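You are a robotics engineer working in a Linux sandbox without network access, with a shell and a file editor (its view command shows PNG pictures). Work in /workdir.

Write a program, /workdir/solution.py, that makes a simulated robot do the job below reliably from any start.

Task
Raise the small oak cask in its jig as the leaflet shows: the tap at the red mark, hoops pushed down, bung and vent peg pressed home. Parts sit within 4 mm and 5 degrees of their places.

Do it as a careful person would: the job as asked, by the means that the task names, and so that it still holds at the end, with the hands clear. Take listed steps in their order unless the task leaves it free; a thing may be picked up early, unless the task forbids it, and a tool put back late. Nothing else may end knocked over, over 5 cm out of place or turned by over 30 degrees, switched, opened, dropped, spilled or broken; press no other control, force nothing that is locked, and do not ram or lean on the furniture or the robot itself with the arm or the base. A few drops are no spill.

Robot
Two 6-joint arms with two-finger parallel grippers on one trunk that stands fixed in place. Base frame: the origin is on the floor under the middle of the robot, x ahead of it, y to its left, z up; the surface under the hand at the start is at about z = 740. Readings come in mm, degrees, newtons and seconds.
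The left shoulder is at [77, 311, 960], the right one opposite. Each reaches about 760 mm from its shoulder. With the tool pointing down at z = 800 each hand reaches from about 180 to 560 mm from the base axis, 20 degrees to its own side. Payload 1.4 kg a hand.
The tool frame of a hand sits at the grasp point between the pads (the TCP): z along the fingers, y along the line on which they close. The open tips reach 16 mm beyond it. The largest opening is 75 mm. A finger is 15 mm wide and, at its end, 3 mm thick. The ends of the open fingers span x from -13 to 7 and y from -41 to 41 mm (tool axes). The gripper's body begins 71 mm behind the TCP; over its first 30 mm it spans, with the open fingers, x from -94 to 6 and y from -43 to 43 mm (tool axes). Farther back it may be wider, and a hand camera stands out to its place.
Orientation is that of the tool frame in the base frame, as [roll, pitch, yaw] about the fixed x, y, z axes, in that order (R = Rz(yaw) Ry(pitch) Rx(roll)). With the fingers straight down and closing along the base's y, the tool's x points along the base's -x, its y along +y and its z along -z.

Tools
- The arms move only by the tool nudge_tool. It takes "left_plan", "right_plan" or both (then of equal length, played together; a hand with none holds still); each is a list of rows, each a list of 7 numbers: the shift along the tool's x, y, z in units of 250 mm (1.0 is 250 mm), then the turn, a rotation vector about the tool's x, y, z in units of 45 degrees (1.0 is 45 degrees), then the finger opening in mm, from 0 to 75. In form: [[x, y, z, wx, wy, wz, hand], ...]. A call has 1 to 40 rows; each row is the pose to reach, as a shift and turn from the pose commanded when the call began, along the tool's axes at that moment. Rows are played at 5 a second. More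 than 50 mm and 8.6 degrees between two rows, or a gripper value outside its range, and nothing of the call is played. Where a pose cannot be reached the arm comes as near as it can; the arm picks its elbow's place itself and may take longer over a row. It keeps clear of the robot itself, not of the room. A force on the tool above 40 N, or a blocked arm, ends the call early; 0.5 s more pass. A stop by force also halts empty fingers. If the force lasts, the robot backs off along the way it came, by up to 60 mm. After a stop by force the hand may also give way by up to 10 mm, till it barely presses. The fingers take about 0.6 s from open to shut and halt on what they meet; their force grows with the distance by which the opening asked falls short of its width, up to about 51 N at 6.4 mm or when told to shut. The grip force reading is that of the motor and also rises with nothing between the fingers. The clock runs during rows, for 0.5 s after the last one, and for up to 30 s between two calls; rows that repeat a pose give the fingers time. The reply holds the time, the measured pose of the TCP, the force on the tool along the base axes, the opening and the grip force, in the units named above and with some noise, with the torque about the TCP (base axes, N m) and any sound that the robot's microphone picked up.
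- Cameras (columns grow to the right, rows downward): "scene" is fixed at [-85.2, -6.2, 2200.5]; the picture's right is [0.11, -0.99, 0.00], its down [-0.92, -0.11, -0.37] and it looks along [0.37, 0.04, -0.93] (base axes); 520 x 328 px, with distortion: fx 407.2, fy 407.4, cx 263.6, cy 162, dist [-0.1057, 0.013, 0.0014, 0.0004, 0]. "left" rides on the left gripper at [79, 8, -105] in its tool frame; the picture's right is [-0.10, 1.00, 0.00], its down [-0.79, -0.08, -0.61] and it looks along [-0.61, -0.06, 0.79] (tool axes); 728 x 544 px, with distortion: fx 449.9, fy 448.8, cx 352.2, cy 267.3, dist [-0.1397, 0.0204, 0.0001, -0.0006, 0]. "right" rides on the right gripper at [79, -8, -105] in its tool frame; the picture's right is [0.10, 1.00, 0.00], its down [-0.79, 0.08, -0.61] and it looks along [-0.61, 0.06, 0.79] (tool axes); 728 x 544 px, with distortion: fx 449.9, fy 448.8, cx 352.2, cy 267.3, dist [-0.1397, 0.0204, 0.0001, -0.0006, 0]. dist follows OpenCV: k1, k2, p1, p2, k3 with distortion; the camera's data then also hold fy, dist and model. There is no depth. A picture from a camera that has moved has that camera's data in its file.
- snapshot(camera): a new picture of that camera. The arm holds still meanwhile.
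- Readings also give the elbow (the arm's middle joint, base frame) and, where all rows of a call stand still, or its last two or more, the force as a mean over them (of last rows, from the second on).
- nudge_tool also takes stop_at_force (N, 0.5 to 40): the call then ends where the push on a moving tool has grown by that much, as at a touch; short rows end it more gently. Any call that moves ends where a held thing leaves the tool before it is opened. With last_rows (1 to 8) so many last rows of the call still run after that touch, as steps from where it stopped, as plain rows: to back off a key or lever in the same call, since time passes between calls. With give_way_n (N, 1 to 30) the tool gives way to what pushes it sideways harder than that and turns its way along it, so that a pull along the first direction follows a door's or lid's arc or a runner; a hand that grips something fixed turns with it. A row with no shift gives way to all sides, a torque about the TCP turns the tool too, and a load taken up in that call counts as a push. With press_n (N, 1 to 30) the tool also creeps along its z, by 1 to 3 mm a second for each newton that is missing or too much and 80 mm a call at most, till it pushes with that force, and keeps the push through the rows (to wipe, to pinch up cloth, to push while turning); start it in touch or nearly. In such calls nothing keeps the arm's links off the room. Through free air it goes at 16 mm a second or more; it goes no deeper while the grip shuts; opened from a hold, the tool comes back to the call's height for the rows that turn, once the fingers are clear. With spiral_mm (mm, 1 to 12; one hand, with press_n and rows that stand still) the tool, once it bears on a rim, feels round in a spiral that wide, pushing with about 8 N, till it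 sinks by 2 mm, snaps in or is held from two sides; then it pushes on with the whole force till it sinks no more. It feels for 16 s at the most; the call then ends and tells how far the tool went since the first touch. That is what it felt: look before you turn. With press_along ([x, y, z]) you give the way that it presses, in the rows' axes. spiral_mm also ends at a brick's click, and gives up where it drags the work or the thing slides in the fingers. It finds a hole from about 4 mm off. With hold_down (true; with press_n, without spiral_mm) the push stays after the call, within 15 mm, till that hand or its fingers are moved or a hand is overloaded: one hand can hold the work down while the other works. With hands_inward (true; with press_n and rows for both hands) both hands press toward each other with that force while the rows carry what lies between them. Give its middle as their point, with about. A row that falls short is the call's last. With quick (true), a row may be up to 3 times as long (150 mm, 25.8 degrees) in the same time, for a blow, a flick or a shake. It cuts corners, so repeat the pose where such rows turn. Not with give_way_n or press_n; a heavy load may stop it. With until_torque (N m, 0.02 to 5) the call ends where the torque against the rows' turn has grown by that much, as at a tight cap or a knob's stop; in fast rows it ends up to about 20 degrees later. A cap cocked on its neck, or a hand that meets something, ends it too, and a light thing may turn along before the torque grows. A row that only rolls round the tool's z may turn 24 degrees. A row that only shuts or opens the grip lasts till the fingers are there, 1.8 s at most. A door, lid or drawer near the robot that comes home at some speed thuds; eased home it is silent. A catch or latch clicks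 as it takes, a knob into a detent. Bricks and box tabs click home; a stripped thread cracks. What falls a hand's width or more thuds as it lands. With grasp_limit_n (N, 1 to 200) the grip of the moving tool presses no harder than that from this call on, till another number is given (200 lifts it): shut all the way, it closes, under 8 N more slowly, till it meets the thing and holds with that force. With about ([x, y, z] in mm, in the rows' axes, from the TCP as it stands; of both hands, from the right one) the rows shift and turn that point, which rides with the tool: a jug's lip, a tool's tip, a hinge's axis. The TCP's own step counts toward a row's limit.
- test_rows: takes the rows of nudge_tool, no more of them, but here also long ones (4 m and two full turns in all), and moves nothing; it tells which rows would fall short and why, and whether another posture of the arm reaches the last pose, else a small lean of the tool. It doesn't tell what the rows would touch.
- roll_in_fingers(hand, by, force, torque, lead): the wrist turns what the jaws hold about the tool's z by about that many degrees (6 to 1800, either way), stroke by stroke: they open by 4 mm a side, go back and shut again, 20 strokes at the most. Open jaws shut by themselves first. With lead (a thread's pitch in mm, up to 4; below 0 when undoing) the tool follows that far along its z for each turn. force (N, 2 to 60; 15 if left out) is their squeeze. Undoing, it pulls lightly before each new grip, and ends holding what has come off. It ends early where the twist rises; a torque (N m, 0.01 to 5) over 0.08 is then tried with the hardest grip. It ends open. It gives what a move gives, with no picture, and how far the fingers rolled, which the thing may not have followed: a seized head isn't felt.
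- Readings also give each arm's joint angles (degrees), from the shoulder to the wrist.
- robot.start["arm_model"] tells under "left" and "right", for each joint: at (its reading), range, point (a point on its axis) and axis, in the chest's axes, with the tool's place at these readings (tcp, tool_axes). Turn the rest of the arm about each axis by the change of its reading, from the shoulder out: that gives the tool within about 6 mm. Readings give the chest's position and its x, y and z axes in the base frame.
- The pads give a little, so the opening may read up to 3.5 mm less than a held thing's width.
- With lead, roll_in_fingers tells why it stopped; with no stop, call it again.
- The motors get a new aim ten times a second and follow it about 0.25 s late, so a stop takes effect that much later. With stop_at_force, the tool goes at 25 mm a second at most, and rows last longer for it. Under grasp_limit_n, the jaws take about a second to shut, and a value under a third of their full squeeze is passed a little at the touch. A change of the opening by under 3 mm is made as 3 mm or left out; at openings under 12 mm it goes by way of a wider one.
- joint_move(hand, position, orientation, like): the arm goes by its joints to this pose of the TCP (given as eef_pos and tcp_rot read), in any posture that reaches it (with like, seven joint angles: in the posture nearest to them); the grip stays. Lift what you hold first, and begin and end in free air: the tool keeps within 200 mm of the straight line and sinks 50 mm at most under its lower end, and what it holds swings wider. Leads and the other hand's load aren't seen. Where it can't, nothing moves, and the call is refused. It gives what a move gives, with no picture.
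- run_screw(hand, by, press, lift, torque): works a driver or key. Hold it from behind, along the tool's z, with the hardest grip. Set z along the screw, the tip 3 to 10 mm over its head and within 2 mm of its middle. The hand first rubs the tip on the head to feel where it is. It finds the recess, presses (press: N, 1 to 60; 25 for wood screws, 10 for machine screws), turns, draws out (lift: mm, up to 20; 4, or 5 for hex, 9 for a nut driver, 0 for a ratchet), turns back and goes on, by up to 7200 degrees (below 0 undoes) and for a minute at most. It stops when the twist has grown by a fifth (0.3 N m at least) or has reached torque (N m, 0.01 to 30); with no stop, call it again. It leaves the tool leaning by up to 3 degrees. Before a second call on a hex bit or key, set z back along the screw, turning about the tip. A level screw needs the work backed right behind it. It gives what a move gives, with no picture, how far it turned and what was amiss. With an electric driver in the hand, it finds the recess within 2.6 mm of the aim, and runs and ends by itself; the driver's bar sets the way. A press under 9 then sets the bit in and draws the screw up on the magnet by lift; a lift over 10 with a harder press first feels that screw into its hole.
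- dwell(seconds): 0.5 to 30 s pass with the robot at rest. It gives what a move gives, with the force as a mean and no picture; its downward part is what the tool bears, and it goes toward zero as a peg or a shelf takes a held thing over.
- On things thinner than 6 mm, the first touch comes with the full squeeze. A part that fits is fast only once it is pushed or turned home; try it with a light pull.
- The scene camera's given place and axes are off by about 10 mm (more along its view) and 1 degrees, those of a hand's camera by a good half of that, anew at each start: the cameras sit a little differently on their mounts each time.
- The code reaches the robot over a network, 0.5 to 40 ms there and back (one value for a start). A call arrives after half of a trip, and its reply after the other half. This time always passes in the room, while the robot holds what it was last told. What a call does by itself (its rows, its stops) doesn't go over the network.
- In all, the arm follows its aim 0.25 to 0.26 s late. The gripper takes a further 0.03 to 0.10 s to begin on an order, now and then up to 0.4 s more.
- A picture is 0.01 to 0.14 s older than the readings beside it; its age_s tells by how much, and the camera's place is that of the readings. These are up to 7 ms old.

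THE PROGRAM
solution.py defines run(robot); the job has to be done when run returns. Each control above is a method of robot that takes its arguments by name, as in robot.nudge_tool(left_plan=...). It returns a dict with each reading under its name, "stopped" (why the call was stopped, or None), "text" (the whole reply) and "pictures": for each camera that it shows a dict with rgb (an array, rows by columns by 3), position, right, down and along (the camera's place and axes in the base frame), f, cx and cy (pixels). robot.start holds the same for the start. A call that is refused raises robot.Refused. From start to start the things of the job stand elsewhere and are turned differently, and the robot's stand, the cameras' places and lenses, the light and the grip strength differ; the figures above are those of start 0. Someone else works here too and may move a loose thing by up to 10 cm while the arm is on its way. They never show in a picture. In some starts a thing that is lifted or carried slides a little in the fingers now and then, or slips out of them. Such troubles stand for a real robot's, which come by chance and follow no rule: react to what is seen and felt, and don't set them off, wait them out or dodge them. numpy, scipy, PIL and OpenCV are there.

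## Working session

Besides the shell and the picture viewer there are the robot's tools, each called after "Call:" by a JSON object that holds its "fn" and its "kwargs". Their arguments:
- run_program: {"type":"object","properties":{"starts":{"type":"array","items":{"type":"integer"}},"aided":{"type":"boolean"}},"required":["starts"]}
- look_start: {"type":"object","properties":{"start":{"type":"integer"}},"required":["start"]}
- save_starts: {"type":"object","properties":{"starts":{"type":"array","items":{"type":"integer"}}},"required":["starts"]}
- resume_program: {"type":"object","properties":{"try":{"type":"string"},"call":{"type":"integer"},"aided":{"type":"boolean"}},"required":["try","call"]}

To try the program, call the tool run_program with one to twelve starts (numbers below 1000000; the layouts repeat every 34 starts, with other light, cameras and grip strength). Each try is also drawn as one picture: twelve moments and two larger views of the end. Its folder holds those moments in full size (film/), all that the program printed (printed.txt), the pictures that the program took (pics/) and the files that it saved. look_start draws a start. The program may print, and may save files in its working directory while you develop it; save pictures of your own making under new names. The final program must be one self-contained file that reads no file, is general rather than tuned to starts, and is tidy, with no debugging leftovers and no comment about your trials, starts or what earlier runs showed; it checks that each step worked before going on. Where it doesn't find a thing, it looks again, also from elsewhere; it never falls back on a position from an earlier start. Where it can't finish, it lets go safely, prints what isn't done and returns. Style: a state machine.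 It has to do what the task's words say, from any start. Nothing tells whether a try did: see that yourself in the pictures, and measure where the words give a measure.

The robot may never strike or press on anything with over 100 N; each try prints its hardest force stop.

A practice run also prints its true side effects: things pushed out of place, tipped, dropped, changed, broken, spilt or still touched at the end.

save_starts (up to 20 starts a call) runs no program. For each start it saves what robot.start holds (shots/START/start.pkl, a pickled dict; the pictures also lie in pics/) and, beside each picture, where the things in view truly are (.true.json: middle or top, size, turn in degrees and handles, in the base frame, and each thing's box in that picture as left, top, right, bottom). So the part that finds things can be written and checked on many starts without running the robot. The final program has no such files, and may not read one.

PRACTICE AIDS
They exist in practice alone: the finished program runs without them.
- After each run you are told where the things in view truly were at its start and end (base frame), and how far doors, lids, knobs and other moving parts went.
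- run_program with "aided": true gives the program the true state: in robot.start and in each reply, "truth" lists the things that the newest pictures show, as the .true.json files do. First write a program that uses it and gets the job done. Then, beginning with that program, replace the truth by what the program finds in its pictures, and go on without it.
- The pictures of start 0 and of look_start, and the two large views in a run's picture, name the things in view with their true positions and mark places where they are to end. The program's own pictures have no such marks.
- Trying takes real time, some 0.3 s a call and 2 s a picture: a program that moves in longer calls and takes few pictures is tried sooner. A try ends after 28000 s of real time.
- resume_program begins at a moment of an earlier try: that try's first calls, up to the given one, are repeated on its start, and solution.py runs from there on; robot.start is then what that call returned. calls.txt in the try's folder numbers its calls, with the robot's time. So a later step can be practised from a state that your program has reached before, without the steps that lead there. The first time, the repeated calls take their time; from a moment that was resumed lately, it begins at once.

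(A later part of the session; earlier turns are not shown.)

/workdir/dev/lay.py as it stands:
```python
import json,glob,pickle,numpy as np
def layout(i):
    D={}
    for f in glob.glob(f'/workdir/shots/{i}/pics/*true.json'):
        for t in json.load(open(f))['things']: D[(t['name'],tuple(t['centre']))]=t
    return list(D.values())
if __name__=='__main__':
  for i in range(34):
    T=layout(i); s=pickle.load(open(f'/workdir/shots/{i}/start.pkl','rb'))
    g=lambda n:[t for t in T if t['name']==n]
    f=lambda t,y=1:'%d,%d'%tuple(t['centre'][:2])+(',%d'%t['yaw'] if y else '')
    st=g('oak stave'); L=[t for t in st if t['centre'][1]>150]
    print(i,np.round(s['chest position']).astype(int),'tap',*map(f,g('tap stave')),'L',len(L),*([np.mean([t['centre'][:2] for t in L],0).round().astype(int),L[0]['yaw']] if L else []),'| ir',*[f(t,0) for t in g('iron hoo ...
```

```bash
cd /workdir/dev; cat src/80_handle.py src/85_steps.py; cat dbg.py
```

```text
# ---------------------------------------------------------------- handling

IN_HAND = np.array([1.3, 1.2, 1.3, 0.5, 1.5, 0.5])
STANDING = np.array([0.5, 1.2, 0.4, 0.5, 1.6, 0.8])


def footing(cell):
    """The jig and what lies at the foot of the cask, as marks for the cameras."""
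    return [body for body in cell.group(cell.bodies["jig"]) if body.pose[2, 3] < TABLE + 40 and body not in cell.staves()]


def offset(target, body, point=(0, 0, 0)):
    """How far a point of a body is from where a target pose has it, in the target's axes."""
    return apply(inv(target) @ body.pose, point) - point


def locate(cell, views, anchors, body, sigma, pivot=np.eye(4), doubt=3.0):
    """Corrects the poses of fresh views and of their arms against the anchors, and fits a body to the views.

    A poor fit is tried again with more freedom. If it stays poor, the body keeps its pose. Returns whether it was seen.
    """
    arms, middle = [cell.arms[view.hand] for view in views], shift(*apply(body.pose, body.shape.middle))
    anchors = [anchor for anchor in anchors if anchor is not body]

    def camera(view, riders=()):
        return Loose(view, doubt * np.array([1, 1, 0.6, 0.16, 0.16, 0.16]), inv(view.pose) @ middle, riders)

    for arm, view in zip(arms, views) if anchors else ():
        loose = camera(view, [arm.held] if arm.held else [])
        if not any(seen(result, 0.55) for result in fit([view], anchors, cell.scene, [loose], [loose]).values()):
            loose.set(np.zeros(6))
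    trials = [(0.45, {thing: thing.pose for thing in (body, *views)})]
    for freedom in (1, 3):
        loose = Loose(body, freedom * np.asarray(sigma), pivot)
        quality = fit(views, [*anchors, body], cell.scene, [loose, *(camera(view) for view in views if anchors)], [loose])[body].overall
        trials.append((quality - 0.03 * (freedom - 1), {thing: thing.pose for thing in (body, *views)}))
        for thing, at in trials[0][1].items():
            thing.pose = at
        if quality > 0.64:
            break
    best = max(trials, key=lambda trial: trial[0])
    for thing, at in best[1].items():
        thing.pose = at
    for arm, view in zip(arms, views):
        arm.local = view.pose @ inv(arm.calibration.tool(view.q) @ arm.calibration.mount())
    for arm in cell.arms.values():
        if arm.held is body:
            arm.take(body)
        arm.carry()
    return best is not trials[0]


def sight_held(cell, arm, eyes, anchors, doubt=1.0):
    """Corrects where an arm's load is, from the cameras of some arms."""
    return locate(cell, [cell.look(eye) for eye in eyes], anchors, arm.held, doubt * IN_HAND, inv(arm.grip) @ shift(0, 0, 10))


def go(cell, arm, posture, opening=None):
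    """Travels to a posture; the other arm is parked first if it is in the way."""
    other = cell.other(arm)
    arm.local = np.eye(4)
    if apart(arm.spheres(posture[None]), other.spheres(other.q))[0] < 45:
        cell.park(other)
    try:
        arm.travel(posture, opening)
    except NoWay:
        cell.park(other)
        arm.travel(posture, opening)


def watch(cell, arm, points, skip, planned, along=np.zeros(3), elevation=(15, 60)):
    """Brings an arm's camera to where it sees the points, clear of the postures planned for the other arm.

    A line of sight that follows the given direction is preferred.
    """
    other, middle = cell.other(arm), points.mean(0)
    arm.local = np.eye(4)
    options = np.r_[[arm.q], cell.viewpoints(arm, middle, (180, 300), elevation, 12000, 170)]
    for posture in planned:
        options = options[apart(arm.spheres(options), other.spheres(posture)) > 45]
    gaps = arm.gaps(options) if len(options) else np.zeros(0)
    options, gaps = options[gaps > 18], gaps[gaps > 18]
    if not len(options):
        raise Trouble(f"the {arm.hand} arm finds no place to watch from")
    sight = (arm.tool(options) @ arm.calibration.mount())[:, :3, 3] - middle
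    merit = 8 * cell.visible(arm, options, points, skip).mean(1) - norm(sight) / 100 - norm((options - arm.q) * arm.LEVER) / 700
    merit += 0.4 * (options == arm.q).all(1) + np.minimum(gaps, 40) / 30 + np.abs(unit(sight[:, :2]) @ along[:2])
    for posture in options[np.argsort(-merit)[:4]]:
        try:
            return None if (posture == arm.q).all() else arm.travel(posture, 75)
        except NoWay:
            continue
    raise Trouble(f"the {arm.hand} arm cannot get to a place to watch from")


def reach_for(cell, move):
    """Brings the open fingers round a part, looking at it twice on the way."""
    arm, body, pinch = move.arm, move.body, move.pinch
    in_jig = body.stand is cell.bodies["jig"]
    anchors = footing(cell) if in_jig else cell.group(body.stand)
    go(cell, arm, arm.calibration.solve(raised(body.pose @ move.grasp, pinch.lift))[0], pinch.opening)
    for height, doubt in ((pinch.depth + 5, 4.0), (0, 1.5)):
        if body.shape in (STAVE, TAP_STAVE) and anchors:
            sigma, pivot = np.array([1, 1, 0.3, 0.5, 0.7, 1]) * (1 + in_jig * doubt / 4), shift(*FOOT)
        elif anchors:
            sigma, pivot = [1.5, 1.5, 0.5, 0.6, 0.6, 1], np.eye(4)
        else:
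            sigma, pivot = doubt * np.array([1, 1, 0.6, 0.16, 0.16, 0.5]), shift(*apply(move.grasp, [0, 0, 10]))
        if not locate(cell, [cell.look(arm)], anchors, body, sigma, pivot, doubt):
            raise Lost(body, f"the {body.name} is not where it was")
        arm.settle(raised(body.pose @ move.grasp, height), 1.5 + height / 8, (0, 0, 12), 2 if height else 3)


def pick(cell, move):
    """Takes a part and lifts it clear."""
    arm, body, pinch = move.arm, move.body, move.pinch
    slot = slot_of(cell, body)
    away = pinch.lift * UP if slot is None else body.pose[:3, :3] @ way_in(cell, slot)
    reach_for(cell, move)
    hold = move.hold
    arm.shut(pinch.width)
    if pinch is BY_FACES and not 6 < arm.width < 9.2:
        hold = raised(hold, 3.5 * np.sign(arm.width - 8))
        arm.set_opening(pinch.opening)
        arm.settle(body.pose @ hold, 1.5, (0, 0, 12), 2)
        arm.shut(pinch.width)
    if not 0.55 * pinch.width < arm.width < pinch.width + 4:
        let_go(arm, pinch)
        raise Lost(body, f"the fingers have missed the {body.name}")
    body.pose, body.stand = arm.tool() @ inv(hold), None
    arm.take(body)
    arm.ease(raised(arm.tool(), 24), fade=0)
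    arm.slide(raised(arm.tool(), away - 24 * UP))


def square_up(cell, move):
    """Turns the bottom where it lies, by closing the fingers askew on its bar."""
    arm, body = move.arm, move.body
    reach_for(cell, move)
    arm.shut(16, 17.0)
    turned = arm.tool() @ inv(move.hold)
    body.pose = on_table(*turned[:2, 3], heading(turned[:, 0]), body.pose[2, 3] - TABLE)
    arm.set_opening(40)
    arm.slide(raised(arm.tool(), 30))
    if not locate(cell, [cell.look(arm)], [], body, [6, 6, 1, 0.3, 0.3, 6]):
        raise Lost(body, "the bottom has not turned as meant")


def bring(cell, arm, pinch, targets):
    """Carries the held part to above the best of its targets, and returns that one."""
    index = cheapest(arm, arm.held, pinch, inv(arm.grip)[None], np.zeros(1), targets)[2]
    if index is None:
        raise Trouble(f"the {arm.held.name} cannot be set down as it is held")
    go(cell, arm, arm.calibration.solve(raised(targets[index], pinch.lift) @ inv(arm.grip))[0])
    return targets[index]


def within_reach(arm, targets, point):
    """The least tip of the held part about one of its points that lets the arm reach all the targets."""
    a, b = grid(*[np.arange(-4, 4.1, 0.5)] * 2)
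    tips = shift(*point) @ turn(0, a) @ turn(1, b) @ shift(*-point)
    room = arm.solve(targets[:, None] @ tips @ inv(arm.grip))[1].min(0)
    return tips[np.argmax(np.minimum(room, 5) - 0.7 * np.hypot(a, b))]


def steer(arm, target, point=(0, 0, 0), within=1.0, tries=3):
    """Moves the held part through free air to a pose, with most care for one of its points."""
    arm.settle(target @ inv(arm.grip), within, apply(arm.grip, point), tries)


def bear(arm, target, force, point=(0, 0, 0), fade=2, tremor=1.5):
    """Moves the held part to a pose while one of its points pushes with a force (N, in the pose's axes)."""
    arm.ease(target @ inv(arm.grip), 2.0, target[:3, :3] @ force, apply(arm.grip, point), fade, tremor)


def let_go(arm, pinch):
    """Opens the fingers a little and lifts them off."""
    arm.take(None)
    arm.ease(arm.tool(), fade=4, tremor=1.2)
    arm.set_opening(pinch.width + RELEASE)
    arm.ease(raised(arm.tool(), pinch.depth + 4), fade=0, tremor=1.5)
    arm.slide(raised(arm.tool(), pinch.lift - pinch.depth - 4))


# ---------------------------------------------------------------- putting parts in place

def lay_in_jig(cell, arm, pinch, targets):
    """Sets the held hoop or bottom down in the jig."""
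    body, anchors = arm.held, footing(cell)
    target = bring(cell, arm, pinch, targets)
    for _ in range(3):
        for height, doubt in ((17, 2.5), (12, 1.0)):
            sight_held(cell, arm, [arm], anchors, doubt)
            steer(arm, raised(target, height), within=height / 12)
        bear(arm, raised(target, -1), -2.5 * UP, fade=6, tremor=1.8)
        if offset(target, body)[2] < 3:
            break
        arm.ease(raised(arm.tool(), 17))
    let_go(arm, pinch)
    body.pose, body.stand = target, cell.bodies["jig"]
    if not locate(cell, [cell.look(arm)], anchors, body, [1, 1, 0.3, 0.3, 0.3, 1.5 * (body.shape is BOTTOM)]):
        raise Lost(body, f"the {body.name} is not seen in the jig")
    error = untwist(inv(target) @ body.pose)
    if norm(error[:3]) > 3.5 or norm(error[3:]) > 4.5:
        raise Lost(body, f"the {body.name} does not lie as it should")
    body.pose = target @ twist(error * [1, 1, 0, 0, 0, 1] * (body.shape is BOTTOM))


def feel_for_groove(arm, seat, tip, free_side):
    """Puts the held stave's foot on the hoop, slides it inward until it drops, and lets it down along the hoop.

    Returns where the foot has got to, in the seat's frame.
    """
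    def foot():
        return offset(seat, arm.held, FOOT)

    def push(x, y, z, outward, down, fade=2):
        bear(arm, seat @ shift(x, y * free_side, z) @ tip, [outward, 0, -down], FOOT, fade)

    push(6, 0, 19, 0, 1.2)
    for side, inward, down in ((0, 0.5, 1.6), (1.5, 0.9, 1.6), (1.5, 0.3, 3), (3.5, 1.4, 1.6), (3, 0.3, 3), (-2, 1.4, 2), (-1.5, 0.3, 4)):
        if foot()[2] > 17.5 and foot()[0] > -8:
            push(0, side, 19.5, -inward, down)
    for side, outward, down in ((0, 0.1, 1), (1.5, 0.6, 2.5), (-1.5, -0.3, 4), (0, 0, 7)):
        before = np.inf
        while (down == 1 or foot()[2] > 2.8) and foot()[0] < 3.5 + 20 * (down == 1) and foot()[2] < min(18.5, before - 1.5):
            before = foot()[2]
            push(0.3, side, max(before - 4, 0), outward, down, 1)
    return foot()


def stand_in_slot(cell, arm, pinch, slot):
    """Sets the held stave in a slot, while the other arm watches."""
    stave, other, jig, anchors = arm.held, cell.other(arm), cell.bodies["jig"], footing(cell)
    seat, way = jig.pose @ SLOTS[slot], way_in(cell, slot)
    stations = seat @ shift(*np.array([way * [1.5, 1.5, 1], way, [6, 0, 27], [0, 0, 0]]).T)
    planned, room = arm.calibration.solve(stations @ within_reach(arm, stations[1:], FOOT) @ inv(arm.grip))
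    first = 0 if room[0] > 8 and arm.gaps(planned[:1], skip=[other])[0] > 6 else 1
    go(cell, arm, planned[first])
    marks = np.r_[apply(stave.pose, [(62, y, z) for y in (-17, 17) for z in (0, 5, 60, 135)]),
                  apply(seat, [(66, y, 22) for y in (-25, 0, 25)]), apply(jig.pose, ring(100, 14, 4, 45))]
    watch(cell, other, marks, [stave], planned[first:], 1.5 * arm.tool()[:3, 1])
    sight_held(cell, arm, [other, arm], anchors, 1.3)
    aim = seat
    for attempt in range(5):
        tip = within_reach(arm, stations[2:], FOOT)
        for x in (15, 6, 6, 6)[way[0] < 12 or attempt > 0:]:
            steer(arm, aim @ shift(x, 0, 27) @ tip, FOOT, 1.8, 2)
            sight_held(cell, arm, [other], anchors, 0.6)
            if (np.abs(offset(aim, stave, FOOT)[:2] - [6, 0]) < [3, 2]).all():
                break
        foot = feel_for_groove(arm, aim, tip, (np.sign(way[1]) or 1) * (-1) ** (attempt // 2))
        if foot[2] < 3.5:
            break
        arm.ease(np.array([raised(stave.pose, 29 - foot[2]), aim @ shift(8, 0, 29) @ tip]) @ inv(arm.grip), fade=0)
        aim = aim @ shift(-6 if foot[2] < 11 and foot[0] > 2 else 4 if foot[0] < -6 else 0, 0, 0)
    else:
        arm.ease(stations[1] @ tip @ inv(arm.grip), fade=0)
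        raise Trouble(f"the {stave.name} has not gone into the groove")
    if abs(foot[1]) > 1.5:
        bear(arm, aim @ shift(0, -0.5 * foot[1], foot[2]) @ tip, [0, 0, -0.9], FOOT, 4)
    let_go(arm, pinch)
    stave.pose, stave.stand = seat, jig
    view = cell.look(other)
    if not locate(cell, [view], anchors, stave, STANDING, shift(*FOOT)) and expect(view, stave, cell.scene(view)).firm.sum() > 25:
        raise Lost(stave, f"the {stave.name} does not stand in its slot")
# ---- practice only
import pickle as _pk, time as _tm, sys as _sys, traceback as _tb
np.set_printoptions(precision=1,suppress=True,linewidth=200)
DBG=SimpleNamespace(snaps=0,calls=0,fits=[],truth={},t0=_tm.time(),clock=0,log=[])
SHAPES={k:v for k,v in list(globals().items()) if isinstance(v,Shape)}
_LOG=open('log.txt','w')
def P(*a):
    print('[%d %ds %ds]'%(DBG.calls,DBG.clock,_tm.process_time()),*[('%.2f'%x if isinstance(x,(float,np.floating)) else x) for x in a],file=_LOG,flush=True)
class Rec:
    def __init__(s,r): s._r=r; s.start=r.start; s.Refused=r.Refused; [p.__setitem__('id','000_'+c) for c,p in (r.start.get('pictures') or {}).items()]; DBG.truth=r.start.get('truth',[])
    def __getattr__(s,n):
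        f=getattr(s._r,n)
        def g(**k):
            r=f(**k); DBG.calls+=1; DBG.clock=r.get('clock',DBG.clock)
            for c,p in (r.get('pictures') or {}).items(): p['id']='%03d_%s'%(DBG.calls,c); p['k']=DBG.snaps; DBG.snaps+=1
            if r.get('truth'): DBG.truth=r['truth']
            if r.get('stopped') or any(w in r['text'] for w in ('short','sound','heard','reach','click','thud')): P('REPLY',n,r.get('stopped'),[l for l in r['text'].split('\n') if not l.startswith(('left_','right_','chest','clock'))])
            if 'clock' in r and 'left_eef_pos' in r: DBG.last=r
            return r
        return g
_vinit=View.__init__
def _vi(s,picture,at,hand=None):
    _vinit(s,picture,at,hand); s.meta={k:v for k,v in picture.items() if k!='rgb'}
View.__init__=_vi
def _sh(sh):
    for k,v in SHAPES.items():
        if v is sh: return k
    return ('raw',sh.planes,sh.kinds,sh.tubes,sh.edges,sh.corners)
_fit=fit
def fit(views,bodies,scene,loose,coarse=()):
    ids={}; B=[]
    def ref(b):
        if b not in ids: ids[b]=len(B); B.append([b,b.pose.copy()])
        return ids[b]
    rec=dict(call=DBG.calls,by=_sys._getframe(1).f_code.co_name,views=[(v.meta,v.pose.copy(),v.hand,[ref(b) for b in scene(v)]) for v in views],bodies=[ref(b) for b in bodies])
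    key=lambda t:('v',views.index(t)) if isinstance(t,View) else ('b',ref(t))
    rec['loose']=[([key(t) for t in l.seats if not isinstance(t,View) or t in views],l.sigma,l.frame,l in coarse) for l in loose]
    r=_fit(views,bodies,scene,loose,coarse)
    rec['B']=[(b.name,_sh(b.shape),p,b.pose.copy()) for b,p in B]; rec['after']=[v.pose.copy() for v in views]; rec['res']=[vars(r[b]) for b in bodies]
    DBG.fits.append(rec)
    if rec['by'] not in QUIET: P(' fit#%d'%(len(DBG.fits)-1),rec['by'],[v.meta['id'] for v in views][:3],' '.join('%s %.2f/%.2f/%d'%(b.name,r[b].share,r[b].faint,r[b].count) for b in bodies if r[b].count),*[l.state*l.sigma for l in loose[:4]])
    return r
QUIET={'sight_fingers','sight_jig','refine'}
def guarded(f):
    def run(robot):
        try: f(Rec(robot))
        except BaseException as e: _tb.print_exc(file=_LOG); _LOG.flush(); print('CRASH',repr(e))
        _pk.dump((DBG.fits,DBG.log),open('fits.pkl','wb'))
    return run
import io as _io, glob as _gl
def _glob_ids():
    G={k:v for k,v in globals().items() if isinstance(v,(Shape,Pinch,type)) and not k.startswith('_') and getattr(v,'__module__',None)==Shape.__module__}
    G.update({'PIN%d'%i:p for i,p in enumerate(PINCHES.values())}); return G
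def ckpt(tag,obj,robot):
    G={id(v):k for k,v in _glob_ids().items()}
    class K(_pk.Pickler):
        def persistent_id(s,o): return 'ROBOT' if o is robot else G.get(id(o))
    f=_io.BytesIO(); K(f).dump(obj)
    key=(round(DBG.last['clock'],1),tuple(np.round(DBG.last['left_eef_pos'],1)),tuple(np.round(DBG.last['right_eef_pos'],1)))
    _pk.dump((key,DBG.calls,f.getvalue()),open('ckpt_%04d.pkl'%DBG.calls,'wb')); P('CKPT',tag)
def restore(robot):
    st=robot.start
    if not st.get('clock'): return None
    G=_glob_ids(); best=None
    for f in _gl.glob('/workdir/runs/*/ckpt_*.pkl'):
        key,calls,data=_pk.load(open(f,'rb')); d=abs(key[0]-st['clock'])/20+norm(np.subtract(key[1],st['left_eef_pos']))+norm(np.subtract(key[2],st['right_eef_pos']))
        if best is None or d<best[0]: best=(d,f,calls,data)
    class U(_pk.Unpickler):
        def persistent_load(s,k): return robot if k=='ROBOT' else G[k]
    DBG.calls=best[2]; DBG.last=st; P('RESUME',best[1],best[0]); return U(_io.BytesIO(best[3])).load()
def truth(name,near=None):
    T=[t for t in DBG.truth if name in t['name']]
    return T if near is None else min(T,key=lambda t:norm(np.subtract(t['centre'],near)),default=None)
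def ut(T): return untwist(T)

def _wrap(name,after):
    f=globals()[name]
    def g(*a,**k):
        r=f(*a,**k); after(r,*a,**k); return r
    globals()[name]=g
_off=offset
def _rel(b):
    c=DBG.cell; J=c.bodies['jig'].pose
    if b.shape in (STAVE,TAP_STAVE):
        k=int(norm(apply(J@SLOTS,[FOOT])[:,0]-apply(b.pose,FOOT)).argmin()); return k,_off(J@SLOTS[k],b,FOOT),ut(inv(J@SLOTS[k])@b.pose)[3:]
    T=inv(J)@b.pose; return T[:3,3],np.degrees(T[:2,2]),round(float(heading(T[:,0])),1)
_wrap('bear',lambda r,arm,target,force,point=(0,0,0),*a,**k: P('  bear',np.array(force,float),'->',*_rel(arm.held),'w',arm.width))
_wrap('steer',lambda r,arm,target,point=(0,0,0),*a,**k: P('  steer',_off(target,arm.held,point)))
_wrap('locate',lambda r,cell,views,anchors,body,*a,**k: P('  locate',body.name,r,*(_rel(body) if norm(body.pose[:2,3]-cell.bodies['jig'].pose[:2,3])<60 else ())))
_wrap('reach_for',lambda r,cell,m: P('  reached',m.body.name,m.arm.hand,'lean %d'%np.degrees(np.arccos(-m.grasp[2,2])).round(),'skew %d'%untwist(m.grasp@inv(m.hold))[5].round(),'err',apply(m.arm.tool(),[0,0,12])-apply(m.body.pose@m.grasp,[0,0,12])))
_wrap('pick',lambda r,cell,m: P('  picked',m.body.name,m.arm.hand,'w',m.arm.width,'q',m.arm.q))
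_wrap('watch',lambda r,cell,arm,points,*a,**k: P('  watch from',(arm.tool()@arm.calibration.mount())[:3,3]-points.mean(0)))
_ease=Arm.ease
def _e(s,T,step=4.0,force=None,point=(0,0,0),fade=8,tremor=1.8):
    q0=s.q.copy(); _ease(s,T,step,force,point,fade,tremor)
    if 0: DBG.log.append(('sag',s.hand,s.q.copy(),s.command-s.q,s.held and s.held.name,s.held and s.grip.copy(),s.force.copy(),q0))
Arm.ease=_e
_play=Arm.play
def _p(s,Q):
    A=np.r_[[s.q],Q]; lead=s.lead(Q[-1]).copy(); _play(s,Q); DBG.log.append(('play',s.hand,A[-4:],s.q.copy(),lead,s.held and s.held.name))
Arm.play=_p
```

```bash
cd /workdir/dev; cat exp6.py; echo ------; cat exp9.py; echo -----; cat exp7.py; cat lg.sh; cat show.py
```

```text
def hoops(cell):
    a,b=cell.bodies['first iron hoop'],cell.bodies['second iron hoop']
    if a.pose[1,3]>b.pose[1,3]: a.pose,b.pose=b.pose,a.pose
def mark(tag,cell,robot): cell.note(robot.dwell(seconds=0.5)); ckpt(tag,cell,robot)
@guarded
def run(robot):
    cell=DBG.cell=restore(robot)
    if cell is None:
        cell=DBG.cell=Cell(robot); survey(cell); hoops(cell); mark('surveyed',cell,robot)
    jig=cell.bodies['jig']
    for n,TG in (('first iron hoop',jig.pose@shift(0,0,15)@AROUND),('bottom',jig.pose@shift(0,0,29)@turn(2,[90,-90]))):
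        b=cell.bodies[n]
        if b.stand is jig: continue
        for k in range(4):
            m=plan_move(cell,b,PINCHES[b.shape],TG)
            if m: break
            square_up(cell,plan_turn(cell,b,TG)); P('TURNED',ut(b.pose),truth('bottom'))
        pick(cell,m)
        if n=='bottom': sight_held(cell,m.arm,[m.arm],[],2.5)
        try: lay_in_jig(cell,m.arm,m.pinch,TG)
        except Lost as e: P('LOST',e,truth('bottom'),truth('hoop'))
        mark(n,cell,robot)
    while any(s.stand is not jig for s in cell.staves()):
        m=StavePlanner(cell).first_move(); P('MOVE',m.body.name,slot_of(cell,m.body),'->',m.slot,m.arm.hand,STAVE_PINCHES.index(m.pinch),'lean',np.degrees(np.arccos(-m.grasp[2,2])))
        for k in range(3):
            keep=m.body.pose.copy(),m.body.stand
            try: pick(cell,m); break
            except Lost as e:
                P('LOST',e,truth('stave',apply(keep[0],[62,0,75]))); m.body.pose,m.body.stand=keep; m.arm.set_opening(m.pinch.opening); m.arm.slide(raised(m.arm.tool(),25))
                if k==2: raise
        for k in range(4):
            try: stand_in_slot(cell,m.arm,m.pinch,m.slot); break
            except Trouble as e:
                P('TROUBLE',e)
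                if m.body.stand is jig: break
                if k==3 or m.arm.held is None: raise
        P('TRUTH',truth('stave',apply(m.body.pose,[62,0,75]))); mark('stave',cell,robot)
    for a in cell.arms.values(): cell.park(a)
    mark('all',cell,robot)
------
def mark(tag,cell,robot): cell.note(robot.dwell(seconds=0.5)); ckpt(tag,cell,robot)
def tops(cell):
    J=cell.bodies['jig'].pose
    for s in sorted(cell.staves(),key=lambda s:slot_of(cell,s)): P(*_rel(s),'r',norm(apply(inv(J)@s.pose,[62.3,0,142])[:2]),{k:v for k,v in (truth('stave',apply(s.pose,[62,0,75])) or {}).items() if k in ('centre','tilt','yaw')})
@guarded
def run(robot):
    cell=DBG.cell=restore(robot); jig=cell.bodies['jig']; L,R=cell.arms['left'],cell.arms['right']
    marks=apply(jig.pose,np.r_[ring(60,165,8),ring(100,14,4,45)])
    for arm,el in ((L,(55,88)),(R,(30,60)),(L,(20,35))):
        watch(cell,arm,marks,[],[],elevation=el); v=cell.look(arm)
        cam=Loose(v,3*np.array([1,1,.6,.16,.16,.16]),inv(v.pose)@jig.pose); fit([v],[jig],cell.scene,[cam],[cam])
        ls=[Loose(s,STANDING,shift(*FOOT)) for s in cell.staves()]
        fit([v],cell.staves(),cell.scene,ls); tops(cell)
        cell.park(arm)
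    b=cell.bodies['copper hoop']; TG=jig.pose@shift(0,0,160)@AROUND
    m=plan_move(cell,b,PINCHES[COPPER],TG); pick(cell,m); arm=m.arm; other=cell.other(arm)
    T=bring(cell,arm,m.pinch,TG)
    watch(cell,other,np.r_[marks,apply(b.pose,ring(68,8,8))],[b],[arm.q,arm.calibration.solve(T@inv(arm.grip))[0]],elevation=(25,70))
    sight_held(cell,arm,[other],[jig],3); sight_held(cell,arm,[other,arm],[jig],1)
    steer(arm,raised(T,12)); sight_held(cell,arm,[other],[jig],1); mark('hover',cell,robot)
    steer(arm,raised(T,10)); bear(arm,raised(T,-8),[0,0,-0.5]); sight_held(cell,arm,[other],[jig],1)
    P(truth('copper'))
-----
def fingertips(arm,points,skip=(),leans=np.arange(0,61,10)):
    az,lean,roll=grid(heading(points[0]-arm.kinematics.base)+np.arange(-60,61,15),leans,np.arange(-90,91,30))
    R=turn(2,az)@DOWN@turn(1,-lean)@turn(2,roll)
    corners=apply(R,[(x,y,15.8) for x in (-3.9,6.3) for y in (-1.6,1.6)]); w=np.exp(-corners[...,2]+corners[...,2].min(1,keepdims=True)); tip=(corners*w[...,None]).sum(1)/w.sum(1)[:,None]
    tools=shift(*points.T)[:,None]@shift(*-tip.T)@R
    cost=sum(rate(arm,t,0,25,skip) for t in tools)/len(tools)+(lean/35)**2
    k=cost.argmin(); P('tips',az[k],lean[k],roll[k],cost[k]); return tools[:,k],R[k,:3,:3].T@tip[k]
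@guarded
def run(robot):
    cell=restore(robot); b=cell.bodies['bottom']; arm=cell.arms['left']
    for force,length in ((2.0,30),(4.0,30)):
        side=np.sign(apply(inv(b.pose),arm.kinematics.base)[1]); p=apply(b.pose,[0,32*side,8.3]); pts=np.array([p,p+[0,length,0]])
        tools,tip=fingertips(arm,pts,[b])
        go(cell,arm,arm.calibration.solve(raised(tools[0],25))[0],50); P('T0',truth('bottom'))
        observe(cell,[arm],[],[(b,[4,4,4,.7,.7,2],np.eye(4))]); P('seen',ut(b.pose)); d=apply(b.pose,[0,32*side,8.3])-p; tools=shift(*d)@tools
        arm.set_opening(0); arm.settle(raised(tools[0],6),2,tip)
        arm.ease(raised(tools[0],-2),2.0,-force*UP,tip,fade=2); P('down',apply(arm.tool(),tip)-apply(tools[0],tip),arm.force); cell.look(arm)
        way=arm.straight(shift(-3,length+8,0)@arm.tool(),2.0); arm.send(way-arm.q+arm.command+1.2*arm.FRICTION*((-1)**np.arange(len(way)))[:,None]*[1,1,-1,1,1,1]); P('end',apply(arm.tool(),tip)-apply(tools[0],tip),arm.force); cell.look(arm); P('T1',truth('bottom'))
        arm.ease(raised(arm.tool(),25),fade=0); arm.set_opening(50)
        observe(cell,[arm],[],[(b,[15,15,2,.7,.7,10],np.eye(4))]); P('seen',ut(b.pose)); P('T2',truth('bottom'))
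#!/bin/bash
# lg.sh run from to : compact log between call numbers
awk -v a=$2 -v b=$3 '{n=substr($1,2)+0; if(n>=a&&n<=b)print}' /workdir/runs/$1/log.txt | grep -v -E "${4:- fit#|CKPT}" | sed -E 's/^\[([0-9]+) [0-9]+s [0-9]+s\] +/\1 /; s/(first|second) rack stave [0-9]/st/g; s/ +/ /g; s/\[ /[/g; s/ \]/]/g' | cut -c1-${5:-150}
from off import *
r=Run(sys.argv[1]); ks=[]
for a in sys.argv[2:]:
    if a.startswith('-'): continue
    ks+=list(range(int(a.split(':')[0]),int(a.split(':')[1]))) if ':' in a else [int(a)]
o=dict(a[1:].split('=') for a in sys.argv[2:] if a.startswith('-'))
sc=float(o.get('s',1)); crop=tuple(map(int,o['c'].split(','))) if 'c' in o else None
ims=[im[:int(440*sc)] if not crop else im for k in ks for im in r.show(k,sc,crop,not o.get('b'))]
sheet(ims,'/workdir/pics/a.png',int(o.get('n',2)),None,float(o.get('z',1)))
```

```bash
cd /workdir; ls runs/025_start14 runs/025_start14/pics runs/025_start14/film; cat runs/025_start14/calls.txt | tail -5; ls start0 start0/pics; cat dev/off.py | head -60
```

```text
runs/025_start14:
calls.txt
ckpt_0569.pkl
film
film.png
fits.pkl
log.txt
pics
printed.txt
solution.py

runs/025_start14/film:
00_0s.png
01_35s.png
02_77s.png
03_136s.png
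04_204s.png
05_287s.png
06_395s.png
07_551s.png
08_721s.png
09_889s.png
10_1040s.png
11_1203s.png

runs/025_start14/pics:
595_left.json
595_left.png
599_right.json
599_right.png
603_left.json
603_left.png
608_right.json
608_right.png
611_right.json
611_right.png
619_left.json
619_left.png
621_left.json
621_left.png
623_right.json
623_right.png
627_left.json
627_left.png
634_left.json
634_left.png
571 1196.1 s nudge_tool
572 1198.6 s nudge_tool
573 1201.9 s nudge_tool
574 1202.9 s dwell
575 1203.0 s snapshot
start0:
pics

start0/pics:
000_left.json
000_left.png
000_right.json
000_right.png
000_scene.json
000_scene.png
from core import *
import glob,os,json,re
SH={k:v for k,v in list(globals().items()) if isinstance(v,Shape)}
def unsh(s):
    if isinstance(s,str): return SH[s]
    o=Shape(); o.planes,o.kinds,o.tubes,o.edges=s[1:5]; o._cover(s[5]); return o
class Run:
    def __init__(s,name):
        s.dir=glob.glob('/workdir/runs/%s*'%name)[0] if not os.path.isdir('/workdir/runs/'+name) else '/workdir/runs/'+name
        s.fits,s.log=pickle.load(open(s.dir+'/fits.pkl','rb'))[:2]
        s.files=sorted([f for f in glob.glob(s.dir+'/pics/*.png') if not os.path.basename(f).startswith('000')],key=lambda f:int(os.path.basename(f).split('_')[0]))
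        s.snaps=[int(l.split()[0]) for l in open(s.dir+'/calls.txt') if 'snapshot' in l]
        ks=[v[0]['k'] for r in s.fits for v in r['views'] if 'k' in v[0]]; s.skip=len(s.files)-1-max(ks) if ks and 'RESUME' in open(s.dir+('/log.txt' if os.path.exists(s.dir+'/log.txt') else '/printed.txt')).read(300) else 0
        s.start=int(s.dir.split('start')[-1].split('_')[0])
    def rgb(s,meta):
        n,c=meta['id'].split('_'); n=int(n)
        f=s.dir+'/pics/000_%s.png'%c if n==0 else s.files[meta['k']+s.skip if 'k' in meta else s.snaps.index(n)]
        return cv2.imread(f)[:,:,::-1].copy()
    def view(s,meta,at,hand): 
        v=View(dict(meta,rgb=s.rgb(meta)),at,hand); v.meta=meta; return v
    def survey(s):
        V,jig,cal=s.log[0]; st=pickle.load(open('/workdir/shots/%d/start.pkl'%(s.start%34),'rb')); cell=Cell(SimpleNamespace(start=st))
        for h,a in cell.arms.items(): a.calibration.values,a.calibration.sightings,a.calibration.mounts=cal[h]
        cell.add('jig',JIG,jig); out=[]
        for meta,at,hand,q,bl in V:
            v=s.view(meta,at,hand); v.q=q; v.fingers=hand_shape(75); v.blockers=[Body(n,unsh(x),p) for n,x,p in bl]; v.cover(cell.own_hand(v)); out.append(v)
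        return cell,out
    def show(s,k,scale=1,crop=None,after=True):
        r=s.fits[k]; B=[Body(n,unsh(x),p1 if after else p0) for n,x,p0,p1 in r['B']]; out=[]
        for (meta,at,hand,sc),at1 in zip(r['views'],r['after']):
            v=s.view(meta,at1 if after else at,hand); im=overlay(v,[B[i] for i in r['bodies']],[B[i] for i in sc],scale,crop)
            cv2.putText(im:=np.ascontiguousarray(im),'#%d %s'%(k,meta['id']),(4,34),0,0.55,(0,255,255),1,cv2.LINE_AA); out.append(im)
        return out
```

```bash
cd /workdir/dev; python show.py 025_start14 16 -s=2 -c=900,600 -n=1; cat fake.py; cat world.py
```

```text
"""dry run: a robot that follows its commands exactly; no pictures"""
import world as W, core, sys, numpy as np, time
from core import *
G=core.__dict__
class Fake:
    def __init__(s,cell): s.cell=cell; s.clock=0; s.start=cell.robot.start
def send(self,commands,opening=None,**o):
    if opening is not None: self.opening=float(np.clip(opening,0,75))
    self.command=np.array(commands[-1]); self.q=self.command-self.sag; self.cell.robot.clock+=0.5+0.2*len(commands)
    self.width=self.opening if self.opening>1 else getattr(self,'expect',0); self.carry()
Arm.shut=lambda s,w,o=0:s.send([s.command]*5,o)
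Arm.send=send; Arm.deflection=lambda s,f,p,q:np.zeros(6)
from collections import defaultdict
def look(cell,arm): cell.robot.clock+=1.2
Cell.look=look
G['locate']=lambda *a,**k:True
_bear=G['bear']
G['bear']=lambda arm,t,f,*a,**k:_bear(arm,raised(t,-3*(f[0]<0)),f,*a,**k)
_pick=G['pick']
def pick(cell,m): m.arm.expect=m.pinch.width; _pick(cell,m)
G['pick']=pick
def world(i):
    cell=W.world(i); cell.robot=Fake(cell)
    for a in cell.arms.values(): a.command=a.q.copy()
    for o,n in (('iron 1','first iron hoop'),('iron 2','second iron hoop'),('copper','copper hoop')):
        cell.bodies[n]=cell.bodies.pop(o); cell.bodies[n].name=n
    for n in ('bung','peg'): cell.bodies[n].stand=cell.bodies['tray']
    return cell
if __name__=='__main__':
  for i in map(int,sys.argv[1:]):
    cell=world(i); jig=cell.bodies['jig']; B=cell.bodies; t=time.time(); out=[]
    B['first iron hoop'].pose=jig.pose@shift(0,0,15); B['bottom'].pose=jig.pose@shift(0,0,29)@turn(2,90); B['bottom'].stand=B['first iron hoop'].stand=jig
    try:
        while any(s.stand is not jig for s in cell.staves()):
            m=StavePlanner(cell).first_move(); out.append('%s%s%d>%d'%(m.arm.hand[0],'fst'[STAVE_PINCHES.index(m.pinch)],np.degrees(np.arccos(-m.grasp[2,2])).round(),m.slot))
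            pick(cell,m); stand_in_slot(cell,m.arm,m.pinch,m.slot)
    except Trouble as e: out.append('FAIL '+str(e))
    print(i,' '.join(out),round(cell.robot.clock),round(time.time()-t),flush=True)
from core import *
from lay import layout
JIGS=pickle.load(open('/workdir/dev/jigs.pkl','rb'))
def world(i):
    T=layout(i); cell=Cell(SimpleNamespace(start=pickle.load(open(f'/workdir/shots/{i}/start.pkl','rb'))))
    g=lambda n:[t for t in T if t['name']==n]
    j=JIGS[i][:2] if i not in (3,12) else (485,85)
    cell.add('jig',JIG,on_table(*j)); cell.fences.remove(cell.unseen)
    for k,t in enumerate(sorted(g('iron hoop'),key=lambda t:t['centre'][1])): cell.add('iron %d'%(k+1),IRON,on_table(*t['centre'][:2]))
    for n,m,s in (('copper','copper hoop',COPPER),('bottom','cask bottom',BOTTOM),('head','cask head',HEAD)):
        t=g(m)[0]; cell.add(n,s,on_table(*t['centre'][:2],t['yaw']))
    t=g('rubber bung')[0]; tr=cell.add('tray',TRAY,on_table(*t['centre'][:2],t['yaw']+90,7)@inv(TRAY_SEATS['bung']))
    cell.add('bung',BUNG,tr.pose@TRAY_SEATS['bung']); cell.add('peg',PEG,tr.pose@TRAY_SEATS['peg'])
    L=[t for t in g('oak stave') if t['centre'][1]>150]; R=[t for t in g('oak stave') if t['centre'][1]<150]
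    for n,S in (('rack 1',R),('rack 2',L)):
        yaw=S[0]['yaw']; c=np.mean([t['centre'][:2] for t in S],0)
        at=on_table(*c,yaw)@shift(-26*(5-len(S)),-1,0); cell.add(n,RACK,at)
        for k in range(5): cell.add(f'{n} stave {k}',TAP_STAVE if (n,k)==('rack 1',0) else STAVE,at@SOCKETS[k]).stand=cell.bodies[n]
    cell.leaflet.pose=on_table(max(740,j[0]+250),0)@turn(1,12); cell.leaflet.shape=Shape().box(0,200,j[1]-230,j[1]+200,-20,330,'unknown',False)
    for a in cell.arms.values(): a.q=np.array([18.0*(1 if a.hand=='left' else -1),-25,112,55,0,0])
    return cell
def lean(G): return np.degrees(np.arctan2(-G[2,0]*-1,-G[2,2]))
if __name__=='__main__':
  for i in range(34):
    cell=world(i); J=cell.bodies['jig'].pose; B=cell.bodies; out=[]; t=time.time()
    def go(n,targets):
        m=plan_move(cell,B[n],PINCHES[B[n].shape],targets)
        out.append('%s:%s'%(n,'--' if m is None else '%s%d(%.1f)'%(m.arm.hand[0],lean(m.grasp).round(),m.cost))); B[n].pose=targets[0]
    go('iron 1',J@shift(0,0,14)@AROUND); go('bottom',J@shift(0,0,28)@turn(2,[90,-90]))
    for k,s in enumerate(cell.staves()): s.pose=J@shift(0,0,14)@turn(2,36*k)
    go('copper',J@shift(0,0,162)@AROUND); B['copper'].pose=J@shift(0,0,104)
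    go('iron 2',J@shift(0,0,160)@AROUND); B['iron 2'].pose=J@shift(0,0,144)
    go('head',J@shift(0,0,155)@AROUND); go('bung',J@shift(0,0,163)@AROUND); go('peg',J@shift(0,0,178)@AROUND)
    print(i,' '.join(out),round(time.time()-t,1))
```

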